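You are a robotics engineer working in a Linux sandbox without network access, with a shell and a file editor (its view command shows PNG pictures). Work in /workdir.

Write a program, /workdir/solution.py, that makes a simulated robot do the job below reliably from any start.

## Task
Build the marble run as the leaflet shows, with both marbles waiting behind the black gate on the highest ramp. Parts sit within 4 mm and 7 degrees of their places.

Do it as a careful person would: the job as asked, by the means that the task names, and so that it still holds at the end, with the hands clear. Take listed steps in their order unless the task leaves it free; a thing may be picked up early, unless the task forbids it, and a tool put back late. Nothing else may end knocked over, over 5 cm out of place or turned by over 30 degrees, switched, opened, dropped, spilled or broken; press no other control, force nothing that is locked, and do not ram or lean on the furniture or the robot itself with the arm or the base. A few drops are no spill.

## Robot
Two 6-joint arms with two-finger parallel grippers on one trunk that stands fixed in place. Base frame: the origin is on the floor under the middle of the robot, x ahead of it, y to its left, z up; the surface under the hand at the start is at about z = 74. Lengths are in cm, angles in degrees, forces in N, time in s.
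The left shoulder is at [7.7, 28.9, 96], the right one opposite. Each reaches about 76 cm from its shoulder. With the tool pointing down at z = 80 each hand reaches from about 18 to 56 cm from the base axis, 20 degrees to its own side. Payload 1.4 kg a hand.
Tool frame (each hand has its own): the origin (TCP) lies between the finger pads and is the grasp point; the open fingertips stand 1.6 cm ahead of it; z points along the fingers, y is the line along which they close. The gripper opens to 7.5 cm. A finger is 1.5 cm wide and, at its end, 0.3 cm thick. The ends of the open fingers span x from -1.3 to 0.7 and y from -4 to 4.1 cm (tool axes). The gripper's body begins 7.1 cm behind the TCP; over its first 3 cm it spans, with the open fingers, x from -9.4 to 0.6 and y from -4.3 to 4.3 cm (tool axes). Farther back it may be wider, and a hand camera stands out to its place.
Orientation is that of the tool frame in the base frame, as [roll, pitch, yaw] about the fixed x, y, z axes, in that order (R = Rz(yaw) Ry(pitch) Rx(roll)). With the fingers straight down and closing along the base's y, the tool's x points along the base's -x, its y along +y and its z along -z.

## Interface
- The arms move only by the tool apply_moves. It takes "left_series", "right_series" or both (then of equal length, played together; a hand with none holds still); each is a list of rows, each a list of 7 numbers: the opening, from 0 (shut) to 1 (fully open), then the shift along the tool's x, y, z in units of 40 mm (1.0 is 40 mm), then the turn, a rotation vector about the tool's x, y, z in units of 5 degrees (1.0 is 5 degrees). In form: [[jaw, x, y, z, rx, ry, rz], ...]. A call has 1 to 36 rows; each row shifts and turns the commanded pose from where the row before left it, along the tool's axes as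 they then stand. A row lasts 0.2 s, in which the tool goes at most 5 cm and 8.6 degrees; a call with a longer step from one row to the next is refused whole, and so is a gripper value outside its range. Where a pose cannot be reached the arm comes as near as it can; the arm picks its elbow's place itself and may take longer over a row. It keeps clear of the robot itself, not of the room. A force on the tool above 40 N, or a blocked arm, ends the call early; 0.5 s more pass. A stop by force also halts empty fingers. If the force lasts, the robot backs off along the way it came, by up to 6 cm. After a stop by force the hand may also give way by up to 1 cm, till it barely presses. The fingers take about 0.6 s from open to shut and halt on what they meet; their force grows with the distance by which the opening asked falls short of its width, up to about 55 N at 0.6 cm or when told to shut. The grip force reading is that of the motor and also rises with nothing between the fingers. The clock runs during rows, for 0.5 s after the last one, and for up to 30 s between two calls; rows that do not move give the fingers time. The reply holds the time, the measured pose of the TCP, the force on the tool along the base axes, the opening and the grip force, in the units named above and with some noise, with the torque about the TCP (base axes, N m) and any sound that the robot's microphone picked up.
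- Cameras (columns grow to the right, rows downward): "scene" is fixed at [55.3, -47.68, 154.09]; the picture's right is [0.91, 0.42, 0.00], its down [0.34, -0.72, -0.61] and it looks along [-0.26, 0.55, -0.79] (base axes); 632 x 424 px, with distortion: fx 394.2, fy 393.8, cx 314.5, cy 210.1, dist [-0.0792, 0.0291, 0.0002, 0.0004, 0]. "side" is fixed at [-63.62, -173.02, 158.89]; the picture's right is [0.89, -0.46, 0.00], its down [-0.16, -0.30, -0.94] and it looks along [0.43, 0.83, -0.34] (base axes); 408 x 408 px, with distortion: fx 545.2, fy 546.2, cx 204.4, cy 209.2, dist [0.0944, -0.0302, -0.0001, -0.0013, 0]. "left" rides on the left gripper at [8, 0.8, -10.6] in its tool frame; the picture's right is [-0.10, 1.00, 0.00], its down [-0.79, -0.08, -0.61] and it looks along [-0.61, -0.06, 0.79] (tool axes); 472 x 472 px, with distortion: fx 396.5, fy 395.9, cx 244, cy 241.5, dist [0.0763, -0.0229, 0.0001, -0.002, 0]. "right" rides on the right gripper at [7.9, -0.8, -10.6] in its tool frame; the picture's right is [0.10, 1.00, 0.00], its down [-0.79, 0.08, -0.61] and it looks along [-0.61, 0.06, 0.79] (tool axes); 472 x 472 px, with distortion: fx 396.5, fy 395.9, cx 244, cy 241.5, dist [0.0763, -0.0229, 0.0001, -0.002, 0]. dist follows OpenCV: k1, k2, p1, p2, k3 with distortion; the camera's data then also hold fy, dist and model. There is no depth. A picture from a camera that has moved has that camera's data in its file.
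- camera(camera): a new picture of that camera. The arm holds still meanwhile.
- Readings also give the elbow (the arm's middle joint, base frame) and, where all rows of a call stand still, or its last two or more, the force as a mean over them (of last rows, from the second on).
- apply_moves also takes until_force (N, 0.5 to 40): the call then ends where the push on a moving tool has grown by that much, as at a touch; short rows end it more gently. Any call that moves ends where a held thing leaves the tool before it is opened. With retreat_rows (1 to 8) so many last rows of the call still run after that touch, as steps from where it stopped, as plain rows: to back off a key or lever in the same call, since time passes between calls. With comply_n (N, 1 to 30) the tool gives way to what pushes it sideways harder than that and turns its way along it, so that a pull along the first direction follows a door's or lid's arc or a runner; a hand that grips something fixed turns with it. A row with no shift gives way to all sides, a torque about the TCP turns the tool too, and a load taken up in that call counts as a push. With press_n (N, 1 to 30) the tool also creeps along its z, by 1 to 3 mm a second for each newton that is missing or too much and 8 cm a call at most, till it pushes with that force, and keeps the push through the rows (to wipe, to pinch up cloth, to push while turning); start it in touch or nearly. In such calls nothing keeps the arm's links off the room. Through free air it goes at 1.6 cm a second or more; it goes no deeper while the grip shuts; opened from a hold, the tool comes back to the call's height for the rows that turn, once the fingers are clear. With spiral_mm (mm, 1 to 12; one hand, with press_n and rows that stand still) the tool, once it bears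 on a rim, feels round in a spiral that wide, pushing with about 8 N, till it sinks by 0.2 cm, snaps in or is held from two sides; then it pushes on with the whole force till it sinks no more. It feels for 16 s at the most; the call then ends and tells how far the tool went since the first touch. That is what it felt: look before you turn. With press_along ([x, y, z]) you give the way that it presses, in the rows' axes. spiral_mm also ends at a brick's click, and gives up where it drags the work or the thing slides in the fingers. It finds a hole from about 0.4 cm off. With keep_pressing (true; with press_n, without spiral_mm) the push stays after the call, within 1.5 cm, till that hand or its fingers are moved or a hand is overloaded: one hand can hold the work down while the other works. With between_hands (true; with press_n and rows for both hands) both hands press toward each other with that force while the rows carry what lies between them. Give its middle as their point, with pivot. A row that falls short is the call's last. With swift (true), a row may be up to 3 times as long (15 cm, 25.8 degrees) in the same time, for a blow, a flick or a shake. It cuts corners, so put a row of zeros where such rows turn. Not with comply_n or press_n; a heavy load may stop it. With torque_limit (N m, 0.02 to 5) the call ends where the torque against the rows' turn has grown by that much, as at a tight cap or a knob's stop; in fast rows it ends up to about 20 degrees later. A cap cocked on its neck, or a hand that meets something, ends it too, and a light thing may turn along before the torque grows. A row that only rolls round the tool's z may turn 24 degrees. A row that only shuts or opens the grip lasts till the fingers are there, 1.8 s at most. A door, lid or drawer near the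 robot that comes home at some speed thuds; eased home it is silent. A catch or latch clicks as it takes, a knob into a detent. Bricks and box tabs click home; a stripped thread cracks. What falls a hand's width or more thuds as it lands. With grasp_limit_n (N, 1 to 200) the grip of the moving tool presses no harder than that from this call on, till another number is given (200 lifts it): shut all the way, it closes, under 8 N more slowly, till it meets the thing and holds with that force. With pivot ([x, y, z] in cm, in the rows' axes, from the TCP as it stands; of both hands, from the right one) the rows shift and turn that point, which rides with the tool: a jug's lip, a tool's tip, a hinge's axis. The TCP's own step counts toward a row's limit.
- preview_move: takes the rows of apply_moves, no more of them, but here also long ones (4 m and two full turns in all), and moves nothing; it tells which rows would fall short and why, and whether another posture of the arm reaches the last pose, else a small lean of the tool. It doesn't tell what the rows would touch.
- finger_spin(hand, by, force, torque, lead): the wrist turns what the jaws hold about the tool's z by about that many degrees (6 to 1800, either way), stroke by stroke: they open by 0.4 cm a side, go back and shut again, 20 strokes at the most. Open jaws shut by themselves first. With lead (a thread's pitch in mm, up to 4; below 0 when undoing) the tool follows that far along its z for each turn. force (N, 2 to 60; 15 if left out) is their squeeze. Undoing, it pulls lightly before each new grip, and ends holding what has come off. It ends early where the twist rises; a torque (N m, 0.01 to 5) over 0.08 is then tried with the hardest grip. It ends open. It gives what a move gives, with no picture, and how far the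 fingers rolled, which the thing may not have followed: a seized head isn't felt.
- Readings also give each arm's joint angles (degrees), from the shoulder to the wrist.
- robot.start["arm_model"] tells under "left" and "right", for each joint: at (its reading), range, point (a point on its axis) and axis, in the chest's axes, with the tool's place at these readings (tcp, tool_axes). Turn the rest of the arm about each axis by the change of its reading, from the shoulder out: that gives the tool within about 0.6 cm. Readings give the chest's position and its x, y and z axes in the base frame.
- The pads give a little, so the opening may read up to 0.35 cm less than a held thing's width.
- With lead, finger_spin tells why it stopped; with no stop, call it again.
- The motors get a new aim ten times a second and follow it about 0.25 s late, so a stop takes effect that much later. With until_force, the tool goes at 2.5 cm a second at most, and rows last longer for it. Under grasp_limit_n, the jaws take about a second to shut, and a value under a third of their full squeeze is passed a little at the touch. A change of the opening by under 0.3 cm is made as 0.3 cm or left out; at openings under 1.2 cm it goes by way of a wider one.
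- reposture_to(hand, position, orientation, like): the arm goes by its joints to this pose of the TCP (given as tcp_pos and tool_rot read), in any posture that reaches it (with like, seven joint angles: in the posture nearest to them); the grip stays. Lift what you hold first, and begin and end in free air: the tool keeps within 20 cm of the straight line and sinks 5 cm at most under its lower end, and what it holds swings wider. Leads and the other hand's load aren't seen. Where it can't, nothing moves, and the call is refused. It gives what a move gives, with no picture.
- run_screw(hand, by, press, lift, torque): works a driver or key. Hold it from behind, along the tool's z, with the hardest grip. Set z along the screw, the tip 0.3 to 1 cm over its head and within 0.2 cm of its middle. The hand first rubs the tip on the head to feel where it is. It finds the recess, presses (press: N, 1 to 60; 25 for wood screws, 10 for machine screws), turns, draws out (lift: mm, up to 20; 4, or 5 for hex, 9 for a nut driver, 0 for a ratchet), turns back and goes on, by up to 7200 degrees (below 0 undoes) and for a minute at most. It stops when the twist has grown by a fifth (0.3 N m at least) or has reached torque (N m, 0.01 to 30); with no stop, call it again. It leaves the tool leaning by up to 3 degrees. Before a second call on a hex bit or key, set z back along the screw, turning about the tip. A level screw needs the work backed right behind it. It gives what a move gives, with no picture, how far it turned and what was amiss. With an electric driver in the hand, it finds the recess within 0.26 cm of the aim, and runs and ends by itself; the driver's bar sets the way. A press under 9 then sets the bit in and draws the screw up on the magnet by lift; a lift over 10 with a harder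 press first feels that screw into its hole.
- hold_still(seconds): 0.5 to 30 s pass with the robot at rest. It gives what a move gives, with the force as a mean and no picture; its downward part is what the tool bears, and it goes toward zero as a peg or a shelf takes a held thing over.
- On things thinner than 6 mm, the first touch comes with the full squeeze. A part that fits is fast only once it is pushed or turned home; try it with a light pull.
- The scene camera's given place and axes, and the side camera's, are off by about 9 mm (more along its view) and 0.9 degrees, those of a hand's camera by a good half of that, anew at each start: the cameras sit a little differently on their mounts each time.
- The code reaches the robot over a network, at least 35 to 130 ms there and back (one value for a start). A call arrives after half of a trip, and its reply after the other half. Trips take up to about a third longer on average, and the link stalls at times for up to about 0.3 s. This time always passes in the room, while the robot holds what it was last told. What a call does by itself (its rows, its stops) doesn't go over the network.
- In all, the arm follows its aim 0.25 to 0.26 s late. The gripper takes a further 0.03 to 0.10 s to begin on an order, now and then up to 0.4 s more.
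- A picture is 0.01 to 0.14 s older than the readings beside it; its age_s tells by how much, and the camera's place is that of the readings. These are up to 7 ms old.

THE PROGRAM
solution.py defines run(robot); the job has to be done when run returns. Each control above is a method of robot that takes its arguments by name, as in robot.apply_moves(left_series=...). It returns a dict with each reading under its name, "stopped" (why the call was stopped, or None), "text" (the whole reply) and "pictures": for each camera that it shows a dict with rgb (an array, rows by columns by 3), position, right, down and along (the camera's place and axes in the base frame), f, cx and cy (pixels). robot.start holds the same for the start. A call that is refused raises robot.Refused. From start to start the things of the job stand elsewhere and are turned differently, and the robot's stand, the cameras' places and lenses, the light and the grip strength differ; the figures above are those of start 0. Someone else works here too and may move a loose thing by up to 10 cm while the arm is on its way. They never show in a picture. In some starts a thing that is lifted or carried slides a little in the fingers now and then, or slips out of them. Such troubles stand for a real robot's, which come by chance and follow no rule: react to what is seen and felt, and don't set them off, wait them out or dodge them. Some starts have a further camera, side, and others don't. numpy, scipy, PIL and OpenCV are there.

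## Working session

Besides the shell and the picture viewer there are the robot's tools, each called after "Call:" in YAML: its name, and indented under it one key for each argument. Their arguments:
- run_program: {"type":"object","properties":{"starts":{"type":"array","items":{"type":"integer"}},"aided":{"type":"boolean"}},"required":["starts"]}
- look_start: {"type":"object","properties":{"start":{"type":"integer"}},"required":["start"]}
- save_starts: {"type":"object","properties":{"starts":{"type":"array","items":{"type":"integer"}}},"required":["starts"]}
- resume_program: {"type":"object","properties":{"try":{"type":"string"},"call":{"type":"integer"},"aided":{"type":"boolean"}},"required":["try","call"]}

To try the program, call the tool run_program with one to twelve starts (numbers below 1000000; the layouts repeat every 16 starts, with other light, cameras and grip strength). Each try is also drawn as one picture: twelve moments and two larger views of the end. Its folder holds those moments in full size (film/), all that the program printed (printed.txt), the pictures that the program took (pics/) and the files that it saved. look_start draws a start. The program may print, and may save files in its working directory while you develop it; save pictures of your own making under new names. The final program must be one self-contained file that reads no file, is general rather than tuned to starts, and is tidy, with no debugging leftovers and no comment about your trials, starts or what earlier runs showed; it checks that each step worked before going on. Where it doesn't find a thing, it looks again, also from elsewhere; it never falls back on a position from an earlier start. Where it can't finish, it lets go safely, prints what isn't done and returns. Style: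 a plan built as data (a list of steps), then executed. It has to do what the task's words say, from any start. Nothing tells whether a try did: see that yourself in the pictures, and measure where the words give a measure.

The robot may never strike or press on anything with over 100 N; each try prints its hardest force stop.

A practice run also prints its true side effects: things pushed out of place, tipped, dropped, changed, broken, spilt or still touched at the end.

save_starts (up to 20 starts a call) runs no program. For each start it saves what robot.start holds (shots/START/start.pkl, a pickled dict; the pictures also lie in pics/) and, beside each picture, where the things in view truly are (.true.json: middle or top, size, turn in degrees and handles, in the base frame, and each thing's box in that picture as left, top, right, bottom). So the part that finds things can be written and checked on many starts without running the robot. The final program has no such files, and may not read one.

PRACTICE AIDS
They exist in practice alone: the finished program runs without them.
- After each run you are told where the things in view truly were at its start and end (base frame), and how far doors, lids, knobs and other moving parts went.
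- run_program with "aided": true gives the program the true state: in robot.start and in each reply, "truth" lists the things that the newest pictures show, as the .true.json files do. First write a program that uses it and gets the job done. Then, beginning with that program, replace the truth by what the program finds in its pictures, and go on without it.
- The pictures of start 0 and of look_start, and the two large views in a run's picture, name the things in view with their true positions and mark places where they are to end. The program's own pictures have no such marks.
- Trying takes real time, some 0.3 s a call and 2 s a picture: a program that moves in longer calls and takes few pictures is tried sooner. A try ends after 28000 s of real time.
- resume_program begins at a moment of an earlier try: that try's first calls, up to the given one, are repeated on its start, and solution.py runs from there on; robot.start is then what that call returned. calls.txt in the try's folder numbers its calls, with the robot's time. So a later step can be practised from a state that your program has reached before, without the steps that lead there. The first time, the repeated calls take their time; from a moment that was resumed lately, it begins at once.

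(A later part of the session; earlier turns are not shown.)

```bash
cd /workdir; wc -l src/*; cat runs/012_start0/log.txt | tail -60; grep -hn "^def \|^class \|^    def " src/*.py | awk '{print $2,$3}' | sed 's/(.*//' | sort | uniq -c | sort -rn | head -20
```

```text
  131 src/a_geom.py
  457 src/b_vision.py
  238 src/c_parts.py
   97 src/d_chain.py
  222 src/e_arm.py
  283 src/f_world.py
  227 src/g_plan.py
  357 src/h_job.py
   11 src/head.py
 2023 total
[10c 2p 24s] calib right 1 [0.11] [41.93 -2.02]
[12c 3p 28s] calib right 2 [1.04 0.97] [42.2  -2.27]
[13c 3p 28s]   follow right [-0.03 -0.38  0.81 -0.53 -0.15  0.24]
[14c 4p 29s] calib right 3 [1.08 0.94 0.68] [42.05 -2.47]
[16c 5p 33s] calib right 4 [1.37 1.15 0.63 1.32] [42.05 -2.45]
[18c 6p 36s] calib right 5 [1.21 0.97 0.65 1.73 0.74] [42.02 -2.46] [ 0.37 -0.77 -0.08 -2.52  1.27 -0.72  0.    0.03  0.05  0.37 -0.23  0.05 -0.25 -0.1   0.12 -0.17 -0.18  0.02  0.2  -0.57  0.09  0.34  0.29  0.92]
[18c 6p 37s] calib right 5 [0.76 0.82 0.57 1.75 0.61] [42.11 -2.46] [ 0.34 -0.67 -0.4  -2.38  1.28  0.   -0.    0.03  0.07  0.43 -0.09  0.04 -0.26 -0.11  0.22 -0.16 -0.18  0.02  0.05 -0.07 -0.02 -0.02  0.1   0.14]
[18c 6p 37s] mount [-0.54 -0.3   0.09  0.22 -0.23 -0.2 ] 0.8560198446722946 645
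[21c 7p 42s]   follow right [-0.38 -0.83 -0.42 -0.19  0.18 -0.7 ]
[23c 8p 45s] calib left 1 [0.12] [42.11 -2.46]
[25c 9p 48s] calib left 2 [0.86 0.73] [42.11 -2.46]
[27c 10p 53s] calib left 3 [2.11 1.11 1.14] [42.11 -2.46]
[29c 11p 57s] calib left 4 [2.17 1.72 1.04 1.56] [42.11 -2.46]
[30c 11p 57s]   follow left [-0.37 -0.64 -0.17  0.32  0.07 -0.07]
[31c 12p 60s] calib left 5 [2.33 1.82 0.95 1.58 0.76] [42.11 -2.46] [-0.25  0.41 -0.11 -3.69  0.96 -1.83  0.    0.01 -0.02 -0.01 -0.01  0.02 -0.87 -0.6   0.44  0.28 -0.53  0.02 -0.33 -0.1  -0.27 -0.24 -0.23  0.65]
[31c 12p 60s] calib left 5 [2.15 1.86 1.   1.64 0.68] [42.11 -2.46] [-0.27  0.39 -0.09 -3.64  0.97 -2.06 -0.    0.01 -0.02 -0.04 -0.09  0.02 -0.88 -0.62  0.37  0.27 -0.53  0.02  0.03  0.01 -0.22  0.06 -0.2   0.5 ]
[31c 12p 60s] mount [-0.15  0.37  0.17  0.02  0.28  0.15] 0.8212552448329564 647
[34c 13p 65s]   follow left [ 0.7  -0.88  0.   -0.91  1.2  -0.3 ]
[34c 13p 65s] WORK cup
[34c 13p 66s] route cup [ 32.84 -22.78  76.47] [('take', 'right', np.float64(1.3), [-0.2, 0.0, 2.3], [0.0, 0.0, -1.0]), ('put', 'right', np.float64(1.1), [-0.2, 0.0, 2.3], [0.0, 0.0, -1.0])]
[35c 13p 66s]   follow right [-0.14  0.68 -0.06 -0.02 -0.65  0.25]
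[37c 14p 66s]   loose cup [ 32.9  -22.68  76.55] 0.72/164 [ 0.06  0.11  0.08  0.32  0.1  -0.  ]
[39c 15p 67s]   loose cup [ 32.9  -22.64  76.53] 0.73/163 [ 0.    0.04 -0.01  0.32  0.15 -0.  ]
[44c 15p 67s]   trim False 4 [ 0.08  0.15  0.11  0.13 -0.16  0.07] -> [ 0.02  0.41  0.08 -0.04 -0.02  0.77]
[45c 15p 67s]   grip 0 6.02
[47c 16p 67s]   held 0.59/142 [-0.01  0.02  0.01 -0.   -0.13 -0.04] sd [0.02 0.02 0.22]
[47c 16p 67s] WORK cup
[47c 16p 67s] route cup [ 32.69 -22.81  81.01] [('put', 'right', np.float64(1.2), [-0.6, -0.0, 2.2], [-0.0, -0.0, -1.0])]
[49c 16p 67s]   follow right [-0.21 -0.52  0.38  0.76 -0.08 -0.2 ]
[50c 17p 67s]   held 0.64/142 [-0.    0.01  0.   -0.01 -0.01 -0.01] sd [0.01 0.02 0.22]
[50c 17p 67s]   build 0.46/228 [ 0.09  0.11  0.06 -0.02  0.01  0.09] sd [0.01 0.01 0.02]
[52c 18p 67s]   held 0.65/142 [-0.    0.    0.   -0.04 -0.03 -0.  ] sd [0.01 0.02 0.21]
[52c 18p 68s] Traceback (most recent call last):
  File "solution.py", line 2109, in run
    _run(Spy(robot))
    ~~~~^^^^^^^^^^^^
  File "solution.py", line 2037, in run
    builder.work(step)
    ~~~~~~~~~~~~^^^^^^
  File "solution.py", line 2064, in g
    r = f(self, *a, **k)
  File "solution.py", line 2029, in work
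    self.put(hold, thing, step)
    ~~~~~~~~^^^^^^^^^^^^^^^^^^^
  File "solution.py", line 1961, in put
    self.enter(arm, thing, step, goal, height, sight)
    ~~~~~~~~~~^^^^^^^^^^^^^^^^^^^^^^^^^^^^^^^^^^^^^^^
  File "solution.py", line 1985, in enter
    sight()
    ~~~~~^^
  File "solution.py", line 1955, in sight
    self.sight_build(picture, support)
    ~~~~~~~~~~~~~~~~^^^^^^^^^^^^^^^^^^
  File "solution.py", line 2064, in g
    r = f(self, *a, **k)
  File "solution.py", line 1863, in sight_build
    raise Trouble('the base is not where it was')
<run_path>.Trouble: the base is not where it was

[52c 18p 68s] end, robot time 181.6
     14 def __init__
      3 def pose
      2 def tool
      2 def search
      2 def samples
      2 def park
      2 def distance
      2 def calibrate
      1 yaw_of
      1 wrap
      1 withdrawn
      1 unit
      1 turn_of
      1 turn
      1 tint_of
      1 tint_fit
      1 tilt_of
      1 swung
      1 six_of
      1 run
```

```bash
cd /workdir; cat src/head.py src/a_geom.py src/b_vision.py
```

```text
import collections
import functools
import heapq
import itertools
import math

import cv2
import numpy as np
from scipy import ndimage
from scipy.spatial import ConvexHull
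from scipy.spatial.transform import Rotation
# ---------------------------------------------------------------- geometry

EX, EY, EZ = np.eye(3)


def unit(v):
    v = np.asarray(v, float)
    return v / np.maximum(np.linalg.norm(v, axis=-1, keepdims=True), 1e-12)


def turn(vector):
    """Rotation matrix of a rotation vector in degrees."""
    return cv2.Rodrigues(np.radians(np.asarray(vector, float)))[0]


def turn_of(matrix):
    """Rotation vector, in degrees, of a rotation matrix."""
    return Rotation.from_matrix(matrix).as_rotvec(degrees=True)


def pose(place=(0, 0, 0), axes=None):
    m = np.eye(4)
    m[:3, 3] = place
    if axes is not None:
        m[:3, :3] = axes
    return m


def flat(x, y, z, yaw=0.0):
    return pose((x, y, z), turn((0, 0, yaw)))


def inverse(m):
    return np.linalg.inv(m)


def apply(m, points):
    """Points moved by a pose, or by each of several poses."""
    place = m[:3, 3] if m.ndim == 2 else m[..., None, :3, 3]
    return np.asarray(points, float) @ np.swapaxes(m[..., :3, :3], -1, -2) + place


def nudge(six):
    """Pose of a shift (cm) and a rotation vector (degrees)."""
    return pose(six[:3], turn(six[3:]))


def six_of(m):
    return np.concatenate([m[..., :3, 3], turn_of(m[..., :3, :3])], axis=-1)


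def swung(m, six, centre):
    """A pose shifted, and turned about a point, along the room's axes."""
    return pose(centre) @ nudge(six) @ pose(-np.asarray(centre)) @ m


def gap(a, b):
    """Distance (cm) and angle (degrees) between two poses."""
    d = six_of(inverse(a) @ b)
    return np.linalg.norm(d[:3]), np.linalg.norm(d[3:])


def yaw_of(m):
    return math.degrees(math.atan2(m[1, 0], m[0, 0]))


def tilt_of(m):
    return math.degrees(math.acos(np.clip(m[2, 2], -1, 1)))


def wrap(angle, period=360.0):
    return (angle + period / 2) % period - period / 2


def raised(m, height):
    return pose((0, 0, height)) @ m


def backed(tool, distance):
    return tool @ pose((0, 0, -distance))


def withdrawn(tool, distance):
    """The tool moved away from what is between its fingers: halfway between back and up."""
    way = unit(tool[..., 2, :3] * (1, 0, 1) - 1.01 * EZ)
    out = np.array(tool)
    out[..., :3, 3] += distance * (tool[..., :3, :3] @ way[..., None])[..., 0]
    return out


class Solid:
    """A convex body: the hull of some corners."""

    def __init__(self, corners):
        self.corners = np.asarray(corners, float)
        planes = np.unique(ConvexHull(self.corners).equations.round(5), axis=0)
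        self.normals, self.offsets = planes[:, :3], planes[:, 3]
        self.middle = (self.corners.min(0) + self.corners.max(0)) / 2
        self.radius = np.linalg.norm(self.corners - self.middle, axis=1).max()

    def distance(self, points):
        """Lower bound of the distance to the body; below zero inside it."""
        return (points @ self.normals.T + self.offsets).max(axis=-1)

    def blocks(self, eye, points):
        """Which of the points the body hides from the eye."""
        start = self.normals @ eye + self.offsets
        rate = (points - eye) @ self.normals.T
        rate[np.abs(rate) < 1e-9] = 1e-9
        at = -start / rate
        enter = np.where(rate < 0, at, 0).max(axis=1)
        leave = np.where(rate > 0, at, 1).min(axis=1)
        return np.minimum(leave, 1) > np.maximum(enter, 0)

    def edges(self):
        """Each edge as its two ends and the normals of its two faces."""
        on = np.abs(self.corners @ self.normals.T + self.offsets) < 1e-3
        for i, j in itertools.combinations(range(len(self.corners)), 2):
            faces = self.normals[on[i] & on[j]]
            if len(faces) == 2:
                yield self.corners[i], self.corners[j], faces[0], faces[1]


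def block(xs, ys, zs, frame=None):
    corners = np.array(list(itertools.product(xs, ys, zs)), float)
    return Solid(corners if frame is None else apply(frame, corners))


def circle(radius, z=0.0, count=16, at=(0, 0)):
    a = (np.arange(count) + 0.5) * 2 * np.pi / count
    return np.c_[at[0] + radius * np.cos(a), at[1] + radius * np.sin(a), np.full(count, z)]
# ---------------------------------------------------------------- vision

def ramp_up(x, low, high):
    return np.clip((x - low) / (high - low), 0, 1)


def tint_of(rgb, name):
    """How surely (0 to 1) white-balanced pixels have the named colour."""
    total = rgb.sum(axis=-1) + 12
    r, g, b = np.moveaxis(rgb, -1, 0) / total
    if name == 'red':
        return ramp_up(r - g, 0.13, 0.22) * ramp_up(r - g - 4.5 * (g - b), -0.08, 0.06)
    if name == 'orange':
        return (ramp_up(r - g - (g - b), 0.03, 0.10)
                * ramp_up(r - g - 5.5 * (g - b), 0.06, -0.06))
    if name == 'yellow':
        return ramp_up((g - b) - (r - g), 0.11, 0.18) * ramp_up(r - g, -0.04, 0.0)
    if name == 'green':
        return ramp_up(g - r, 0.05, 0.12) * ramp_up(g - b - 0.3 * (g - r), -0.01, 0.04)
    if name == 'teal':
        return (ramp_up(np.minimum(g, b) - r, 0.08, 0.16)
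                * ramp_up(np.abs(g - b) - 0.3 * (g - r), 0.04, -0.01))
    if name == 'blue':
        return ramp_up(b - g, 0.07, 0.13) * ramp_up(b - g - 0.9 * (g - r), -0.03, 0.03)
    if name == 'wood':
        return ramp_up(r - b, 0.05, 0.10) * ramp_up((g - b) - (r - g), -0.10, -0.04)
    if name == 'white':
        return ramp_up(r - b, 0.14, 0.07) * ramp_up(total, 150, 260)
    return ramp_up(total, 190, 110) * ramp_up(np.abs(r - b), 0.22, 0.12)      # black


class Picture:
    """A camera picture; eye is the camera's pose (right, down, along) in the room."""

    def __init__(self, data):
        rgb = np.asarray(data['rgb'], np.float32)
        self.size = np.array(rgb.shape[1::-1])
        self.rgb = cv2.GaussianBlur(rgb * self.balance(rgb), (0, 0), 0.6)
        self.focal = np.array([data['f'], data.get('fy', data['f'])])
        self.centre = np.array([data['cx'], data['cy']])
        self.dist = np.asarray(data.get('dist', np.zeros(5)), float)
        axes = Rotation.from_matrix(np.c_[data['right'], data['down'], data['along']])
        self.eye = pose(data['position'], axes.as_matrix())
        self.arm, self.sweeps = None, {}
        self.hiders = []                    # shapes of the robot itself, with their poses
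        self.mask = np.zeros(rgb.shape[:2], np.float32)         # 1 on the camera's own fingers

    @staticmethod
    def balance(rgb):
        """Gains that make the nearly grey things in the picture grey."""
        pixels = rgb[::4, ::4].reshape(-1, 3)
        gains = np.ones(3, np.float32)
        for spread in (0.25, 0.18):
            now = pixels * gains
            top = now.max(axis=1)
            grey = (top > 55) & (pixels.max(axis=1) < 245) & (np.ptp(now, axis=1) < spread * top)
            if grey.sum() > 200:
                mean = np.median(pixels[grey] / pixels[grey].mean(axis=1, keepdims=True), axis=0)
                gains = np.clip(np.float32([1.0, 1.01, 0.97]) / mean, 0.88, 1.14)
        return gains

    def pixels(self, points):
        """Pixels of points given in the camera's frame."""
        xy = points[..., :2] / np.maximum(points[..., 2:], 0.5)
        x, y = xy[..., 0], xy[..., 1]
        k1, k2, p1, p2, _ = self.dist
        r2 = np.minimum(x * x + y * y, 1.3)
        grow = 1 + r2 * (k1 + k2 * r2)
        bent = np.stack([x * grow + 2 * p1 * x * y + p2 * (r2 + 2 * x * x),
                         y * grow + 2 * p2 * x * y + p1 * (r2 + 2 * y * y)], axis=-1)
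        return bent * self.focal + self.centre

    def project(self, points):
        return self.pixels(apply(inverse(self.eye), points))

    def shows(self, points):
        ahead = apply(inverse(self.eye), points)
        return self.inside(self.pixels(ahead)) & (ahead[..., 2] > 2)

    def blank(self, solids, place):
        """Mask the camera's own hand, with a few pixels to spare."""
        for solid in solids:
            dots = [np.linspace(a, b, 4) for a, b in itertools.combinations(solid.corners, 2)]
            pixels = self.project(apply(place, np.concatenate(dots)))
            cv2.fillConvexPoly(self.mask, cv2.convexHull(np.rint(pixels).astype(np.int32)), 1)
        self.mask = cv2.dilate(self.mask, np.ones((9, 9)))

    def masks(self, points):
        """Which points, given in the camera's frame, lie behind the masked hand."""
        return (self.sample(self.pixels(points), self.mask) > 0.5) & (points[:, 2] > 16)

    def straightened(self, shrink):
        """The picture and its mask made smaller and free of distortion, and their camera matrix."""
        (fx, fy), (cx, cy) = self.focal, self.centre
        matrix = np.array([[fx, 0, cx], [0, fy, cy], [0, 0, 1]])
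        small = np.diag([1 / shrink, 1 / shrink, 1]) @ matrix
        size = tuple(int(n / shrink) for n in self.size)
        grid = cv2.initUndistortRectifyMap(matrix, self.dist, None, small, size, cv2.CV_32FC1)
        soft = cv2.GaussianBlur(self.rgb, (0, 0), 0.45 * shrink) if shrink > 1.2 else self.rgb
        return (cv2.remap(soft, *grid, cv2.INTER_LINEAR, borderMode=cv2.BORDER_REPLICATE),
                cv2.remap(self.mask, *grid, cv2.INTER_LINEAR), small)

    def inside(self, pixels, border=2):
        return ((pixels >= border) & (pixels <= self.size - 1 - border)).all(axis=-1)

    def sample(self, pixels, image=None):
        grid = np.asarray(pixels, np.float32)
        rows = grid.reshape(len(grid), -1, 2)
        values = cv2.remap(self.rgb if image is None else image, rows, None, cv2.INTER_LINEAR,
                           borderMode=cv2.BORDER_REPLICATE)
        return values.reshape(grid.shape[:-1] + values.shape[2:])


class Shape:
    """A body made of solids, with sample points along its edges.

    Each sample has a place, a tangent, the normals of the two faces that meet there, a
    kind (outer or inner edge) and the body's colour there.
    """
    OUTER, INNER = range(2)

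    def __init__(self, solids=(), tint='', step=0.25):
        self.solids, self.step = [], step
        self.rows, self.kinds, self.tints = np.zeros((0, 4, 3)), np.zeros(0, int), np.zeros(0, 'U8')
        self.add(solids, tint)

    def add_samples(self, rows, kind, tint):
        rows = np.asarray(rows, float).reshape(-1, 4, 3)
        self.rows = np.concatenate([self.rows, rows])
        self.kinds = np.r_[self.kinds, np.full(len(rows), kind)]
        self.tints = np.r_[self.tints, np.full(len(rows), tint, 'U8')]

    def along(self, a, b):
        count = max(1, round(np.linalg.norm(b - a) / self.step))
        return a + np.outer((np.arange(count) + 0.5) / count, b - a)

    def add(self, solids, tint):
        self.solids += solids
        quadrants = np.array([(-1, -1), (1, -1), (-1, 1), (1, 1)])
        for solid in solids:
            for a, b, n1, n2 in solid.edges():
                points = self.along(a, b)
                probes = points[:, None] + 0.02 * quadrants @ [n1, n2]
                filled = np.any([s.distance(probes) < 0 for s in self.solids], axis=0)
                for point, fill in zip(points, filled):
                    if fill.sum() == 1:
                        self.add_samples([point, unit(b - a), n1, n2], self.OUTER, tint)
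                    elif fill.sum() == 3:
                        s1, s2 = quadrants[fill.argmin()]
                        self.add_samples([point, unit(b - a), s1 * n1, s2 * n2], self.INNER, tint)

    def add_circle(self, radius, z, up, out, tint, at=(0, 0)):
        """The round edge between a face that looks up or down and one that looks out or in."""
        for point in circle(radius, z, round(2 * np.pi * radius / self.step), at):
            away = unit(point - (*at, z))
            self.add_samples([point, np.cross(EZ, away), up * EZ, out * away], self.OUTER, tint)

    def samples(self, eye):
        return self.rows, self.kinds, self.tints

    def hides(self, eye, points):
        hidden = np.zeros(len(points), bool)
        rays = unit(points - eye)
        for solid in self.solids:
            to = solid.middle - eye
            near = np.flatnonzero(to @ to - (rays @ to) ** 2 < solid.radius ** 2)
            if len(near):
                hidden[near] |= solid.blocks(eye, points[near])
        return hidden


class Round(Shape):
    """A ball, or a drum of some height about the z axis: its outline goes with the viewpoint."""

    def __init__(self, radius, height, tint, step):
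        super().__init__(step=step)
        self.radius, self.height, self.tint = radius, height, tint
        if height:
            rings = [circle(radius, z) for z in (0, height)]
        else:
            rings = [circle(radius * math.cos(a), radius * math.sin(a), 8)
                     for a in np.radians([-70, -25, 25, 70])]
        self.solids = [Solid(np.concatenate(rings))]

    def samples(self, eye):
        toward = eye * (1, 1, 0) if self.height else eye
        near = min(self.radius / max(np.linalg.norm(toward), 1e-6), 1)
        ahead = unit(toward)
        side = unit(np.cross(ahead, EZ + 1e-6))
        if self.height:
            heights = self.along(0 * EZ, self.height * EZ)
            sides = np.repeat([side, -side], len(heights), axis=0)
            middles = np.tile(heights, (2, 1))
        else:
            ring = circle(1, 0, round(2 * np.pi * self.radius / self.step))
            sides, middles = ring[:, :2] @ [side, np.cross(ahead, side)], 0
        out = near * ahead + math.sqrt(1 - near ** 2) * sides
        rows = np.stack([middles + self.radius * out, np.cross(ahead, sides), out, out], axis=1)
        return (np.concatenate([self.rows, rows]), np.r_[self.kinds, [self.OUTER] * len(rows)],
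                np.r_[self.tints, [self.tint] * len(rows)])


def tint_fit(name, rim, within, beyond):
    """How well the colours on the two sides of an edge suit a body of that colour."""
    outer = within * (1 - (0 if name == 'wood' else 0.8) * beyond)
    return 0.08 + 0.92 * np.where(rim, outer, np.minimum(within, beyond))


class Outline:
    """The edges of a shape that a picture shows when the shape has a given pose to its camera."""

    def __init__(self, picture, shape, seen, hiders=(), whole_view=False):
        self.picture = picture
        eye = inverse(seen)[:3, 3]
        rows, kinds, tints = shape.samples(eye)
        point, tangent, n1, n2 = np.moveaxis(rows, 1, 0)
        pixels = picture.pixels(apply(seen, point))
        ahead = apply(seen, point)
        keep = ((picture.inside(pixels) & ~picture.masks(ahead)) | whole_view) & (ahead[:, 2] > 2)
        self.whole = (~shape.hides(eye, point + 0.03 * (n1 + n2)))
        keep &= self.whole
        for other, other_seen in hiders:
            to_other = inverse(other_seen) @ seen
            keep[keep] = ~other.hides(apply(to_other, eye),
                                      apply(to_other, (point + 0.08 * (n1 + n2))[keep]))
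        ray = unit(point - eye)
        across = np.cross(ray, tangent)
        keep &= np.linalg.norm(across, axis=1) > 0.2
        point, n1, n2, ray, across, tangent = (v[keep] for v in (point, n1, n2, ray, across, tangent))
        across = unit(across) * np.sign((across * (n1 + n2)).sum(axis=1, keepdims=True) + 1e-9)
        self.points, self.kinds, self.tints, self.pixels = point, kinds[keep], tints[keep], pixels[keep]
        run = unit(picture.pixels(apply(seen, point + 0.01 * tangent)) - self.pixels)
        out = picture.pixels(apply(seen, point + 0.01 * across)) - self.pixels
        normal = run[:, ::-1] * (1, -1)
        self.normals = normal * np.sign((normal * out).sum(axis=1, keepdims=True) + 1e-12)
        facing = np.maximum((ray * n1).sum(axis=1), (ray * n2).sum(axis=1))
        self.rim = (facing > -0.02) & (self.kinds != Shape.INNER)
        # Of two faces that both show, the one that looks more upward is the brighter.
        up = (picture.eye @ seen)[2, :3]
        side = np.sign(((n1 - n2) * across).sum(axis=1)) * np.where(self.kinds == Shape.INNER, -1, 1)
        lift = (n1 - n2) @ up
        self.brighter = np.where(~self.rim & (np.abs(lift) > 0.6), side * np.sign(lift), 0)
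        self.brighter[self.rim & (self.tints == 'white')] = -1
        self.weights = np.where(self.kinds == Shape.INNER, 0.4, 1.0)

    def __len__(self):
        return len(self.points)

    def search(self, reach):
        """Find the steps in the picture up to reach pixels to either side of each sample."""
        self.reach = reach
        steps = np.arange(-reach - 3, reach + 4)
        line = self.pixels[:, None] + steps[:, None] * self.normals[:, None]
        run = 1.5 * self.normals[:, None, ::-1] * (1, -1)
        left, middle, right = (self.picture.sample(line + k * run) for k in (-1, 0, 1))
        colour = (left + middle + right) / 3
        slope = (colour[:, 2:] - colour[:, :-2]) / 2
        size = np.sqrt((slope ** 2).mean(axis=2))
        askew = np.sqrt((((right - left) / 3)[:, 3:-3] ** 2).mean(axis=2))
        before, here, after = size[:, 1:-3], size[:, 2:-2], size[:, 3:-1]
        peak = (here > before) & (here >= after)
        self.offsets = steps[3:-3] + peak * 0.5 * (after - before) / (2 * here - before - after + 1e-6)
        floor = 1.2 + 0.016 * colour[:, 3:-3].mean(axis=2)
        strength = peak * here ** 2 / (here ** 2 + floor ** 2 + 4 * askew ** 2)
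        strength *= self.picture.inside(line[:, 3:-3], 1)
        rising = np.sign(slope[:, 2:-2].sum(axis=2))
        strength *= np.where(rising * self.brighter[:, None] < 0, 0.3, 1)
        for name in set(self.tints) - {''}:
            mine = self.tints == name
            tint = tint_of(colour[mine], name)
            within = np.maximum(tint[:, :-6], tint[:, 1:-5])
            strength[mine] *= tint_fit(name, self.rim[mine, None], within, tint[:, 6:])
        self.strength = strength

    def shifts(self, seen):
        """How far each sample has moved across its edge, in pixels, at another pose."""
        moved = self.picture.pixels(apply(seen, self.points)) - self.pixels
        return (moved * self.normals).sum(axis=1)


class Fit:
    """Poses of shapes fitted to the edges in pictures.

    views is a list of (picture, shape, hiders); seen(x) gives, for parameters x, each shape's
    pose in its camera's frame. The parameters start at zero and have the given spread.
    """

    def __init__(self, views, seen, spread, tries=1500):
        self.views, self.seen = views, seen
        self.spread = np.asarray(spread, float)
        self.x = np.zeros(len(self.spread))
        self.match, self.count, self.share, self.score = 0.0, 0, 0.0, 0.0
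        self.cover = np.diag(self.spread ** 2)
        if self.trace(None):
            if tries:
                self.x = self.explore(tries)
            for reach in (5, 3):
                if self.trace(reach):
                    self.x = self.x + self.settle(np.zeros(len(self.x)), (1.5, 1.0, 0.8, 0.8, 0.8))
            if self.trace(3):
                self.judge()

    def trace(self, reach):
        now = self.seen(self.x)
        self.outlines = [Outline(picture, shape, seen, hiders)
                         for (picture, shape, hiders), seen in zip(self.views, now)]
        if sum(map(len, self.outlines)) < 8:
            return False
        columns = []
        for step in np.diag(self.spread * 1e-3):
            moved = self.seen(self.x + step)
            columns.append(np.concatenate([o.shifts(m) for o, m in zip(self.outlines, moved)]))
        self.slopes = np.array(columns).T * 1e3              # pixels for each spread
        if reach is None:
            usual = np.percentile(np.linalg.norm(self.slopes, axis=1), 85)
            reach = int(np.clip(2.5 * usual, 4, 45))
        shown = [o for o in self.outlines if len(o)]
        for outline in shown:
            outline.search(reach)
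        self.reach = reach
        self.offsets, self.strength, self.weights = (
            np.concatenate([getattr(o, name) for o in shown])
            for name in ('offsets', 'strength', 'weights'))
        return True

    def nearness(self, z, width):
        miss = self.offsets - (self.slopes @ z)[:, None]
        return self.strength * np.exp(-0.5 * (miss / width) ** 2)

    def settle(self, z, widths):
        """Least squares toward the nearest strong edges; z is in units of the spread."""
        start = self.x / self.spread
        for width in widths:
            near = self.nearness(z, width) ** 2
            total = near.sum(axis=1) + 1e-9
            aim = (near * self.offsets).sum(axis=1) / total
            weight = self.weights * total / (total + 0.1) / (2 * width ** 2)
            self.firmness = (self.slopes.T * weight) @ self.slopes + np.eye(len(z))
            z = np.linalg.solve(self.firmness, self.slopes.T @ (weight * aim) - start)
        return z * self.spread

    def explore(self, tries):
        """The best of many random poses within the spread, each narrowed down."""
        random = np.random.default_rng(0)
        some = random.permutation(len(self.slopes))[:260]
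        slopes, strength = self.slopes[some], self.strength[some] * self.weights[some, None]
        rows = np.arange(len(some))
        crowd = random.normal(size=(tries, len(self.x)))
        crowd[0] = 0
        widths = [w for w in (5.0, 3.0, 1.8, 1.1) if w <= max(self.reach / 5, 1.1)]
        for width in widths:
            bell = np.exp(-0.5 * (np.arange(-12, 13) / width) ** 2) - 1
            field = ndimage.grey_dilation(strength, structure=bell[None], mode='constant')
            field = np.pad(np.maximum(field, 0), ((0, 0), (1, 1)))
            field[:, 1:-1] -= 0.7 * field[:, 1:-1].mean(axis=1, keepdims=True)
            firm = slopes.T @ slopes / len(some) / width ** 2 + 3 * np.eye(len(self.x))
            scatter = np.linalg.cholesky(np.linalg.inv(firm)).T * 0.5
            for _ in range(2):
                index = np.clip(np.rint(crowd @ slopes.T) + self.reach + 1, 0, field.shape[1] - 1)
                score = field[rows, index.astype(int)].mean(axis=1) - 0.003 * (crowd ** 2).sum(axis=1)
                best = self.distinct(crowd[np.argsort(-score)[:200]], slopes, width, 24)
                crowd = np.repeat(best, tries // 40, axis=0)
                crowd = np.r_[best, crowd + random.normal(size=crowd.shape) @ scatter]
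        ends = [self.settle(z, (2.0, 1.5, 1.0, 1.0)) / self.spread for z in best[:10]]
        scores = [np.average(self.nearness(z, 0.9).max(axis=1), weights=self.weights)
                  - 0.003 * z @ z for z in ends]
        return ends[int(np.argmax(scores))] * self.spread

    @staticmethod
    def distinct(crowd, slopes, width, count):
        shifts = crowd @ slopes[:60].T
        free, chosen = np.ones(len(crowd), bool), []
        while free.any() and len(chosen) < count:
            chosen.append(free.argmax())
            free &= ((shifts - shifts[chosen[-1]]) ** 2).mean(axis=1) > (0.7 * width) ** 2
        return crowd[chosen]

    def judge(self):
        near = self.nearness(np.zeros(len(self.x)), 1.0).max(axis=1)
        self.match, self.count = np.average(near, weights=self.weights), len(near)
        self.score = float(self.weights @ (near - 0.25))
        self.share = self.count / max(1, sum(o.whole.sum() for o in self.outlines))
        ends = np.cumsum([len(o) for o in self.outlines])
        self.hits = np.split(near, ends[:-1])
        self.settle(np.zeros(len(self.x)), (0.8,))
        self.cover = np.linalg.inv(self.firmness) * np.outer(self.spread, self.spread)


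class Sweep:
    """A search through one picture for shapes that rest somewhere on a level surface."""

    def __init__(self, picture, shrink):
        self.picture = picture
        self.image, self.mask, self.matrix = picture.straightened(shrink)
        self.slope = [cv2.Sobel(self.image, -1, *axis, scale=1 / 8) for axis in ((1, 0), (0, 1))]
        self.floor = 1.5 + 0.025 * self.image.mean(axis=2)
        self.maps, self.tints = {}, {}

    def answer(self, way, tint, rim, brighter):
        """A map of how well each pixel suits an edge whose normal points one of 16 ways."""
        key = way, tint, rim, brighter
        if key not in self.maps:
            c, s = math.cos(way * np.pi / 8), math.sin(way * np.pi / 8)
            across, askew = c * self.slope[0] + s * self.slope[1], c * self.slope[1] - s * self.slope[0]
            power, stray = (cv2.transform(v * v, np.full((1, 3), 1 / 3)) for v in (across, askew))
            strength = power / (power + self.floor ** 2 + 6 * stray)
            if brighter:
                strength *= np.where(across[..., 1] * brighter < 0, np.float32(0.2), np.float32(1))
            if tint:
                if tint not in self.tints:
                    self.tints[tint] = tint_of(self.image, tint).astype(np.float32)
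                within, beyond = (cv2.warpAffine(self.tints[tint], np.float32([[1, 0, k * c], [0, 1, k * s]]),
                                                 strength.shape[::-1]) for k in (1.2, -2))
                strength *= tint_fit(tint, rim, within, beyond)
            strength = cv2.GaussianBlur(cv2.dilate(strength, np.ones((3, 3))), (0, 0), 0.7)
            self.maps[key] = np.where(self.mask > 0.3, np.float32(0.1),
                                      strength - 0.5 * cv2.blur(strength, (15, 15)))
        return self.maps[key]

    def scores(self, shape, placed, step, cells):
        """How well the shape suits the picture on a grid of places round the given pose."""
        to_camera = inverse(self.picture.eye)
        outline = Outline(self.picture, shape, to_camera @ placed, whole_view=True)
        some = np.unique(np.linspace(0, len(outline) - 1, min(len(outline), 70)).astype(int))
        corner = pose((-step * (cells // 2), -step * (cells // 2), 0)) @ placed
        starts = apply(to_camera @ corner, outline.points[some]) @ self.matrix.T
        grid = self.matrix @ to_camera[:3, :3] * step
        ways = np.rint(np.arctan2(*outline.normals[some].T[::-1]) * 8 / np.pi).astype(int) % 16
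        total = np.zeros((cells, cells), np.float32)
        for i, start, way in zip(some, starts, ways):
            grid[:, 2] = start
            answer = self.answer(way, outline.tints[i], outline.rim[i], outline.brighter[i])
            total += outline.weights[i] * cv2.warpPerspective(
                answer, grid, (cells, cells), flags=cv2.INTER_NEAREST | cv2.WARP_INVERSE_MAP)
        return total / max(outline.weights[some].sum(), 6)

    def best(self, shape, lying, yaws, area, step, count):
        """The likeliest poses with their scores. area is (x0, x1, y0, y1)."""
        x0, x1, y0, y1 = area
        middle = np.array([(x0 + x1) / 2, (y0 + y1) / 2, lying[2, 3]])
        width = 0.4 * np.linalg.norm(middle - self.picture.eye[:3, 3])
        width = min(width, max(x1 - x0, y1 - y0))
        cells = 2 * math.ceil(width / step / 2) + 1
        found = []
        for x, y in itertools.product(*(low + width * (np.arange(math.ceil((high - low) / width)) + 0.5)
                                        for low, high in ((x0, x1), (y0, y1)))):
            corners = np.array([x, y, middle[2]]) + circle(width * 0.6, 0, 8)
            if not self.picture.shows(corners).any():
                continue
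            stack = np.array([self.scores(shape, flat(x, y, 0, yaw) @ lying, step, cells) for yaw in yaws])
            size = (min(len(yaws), 5), 5, 5)
            peaks = np.argwhere(stack == ndimage.maximum_filter(stack, size, mode=('wrap', 'nearest', 'nearest')))
            for k, j, i in peaks[np.argsort(-stack[tuple(peaks.T)])[:count]]:
                at = np.array([x, y]) + step * (np.array([i, j]) - cells // 2)
                if at[0] <= x1 and at[1] <= y1:
                    found.append((stack[k, j, i], flat(*at, 0, yaws[k]) @ lying))
        return sorted(found, key=lambda item: -item[0])[:count]
```

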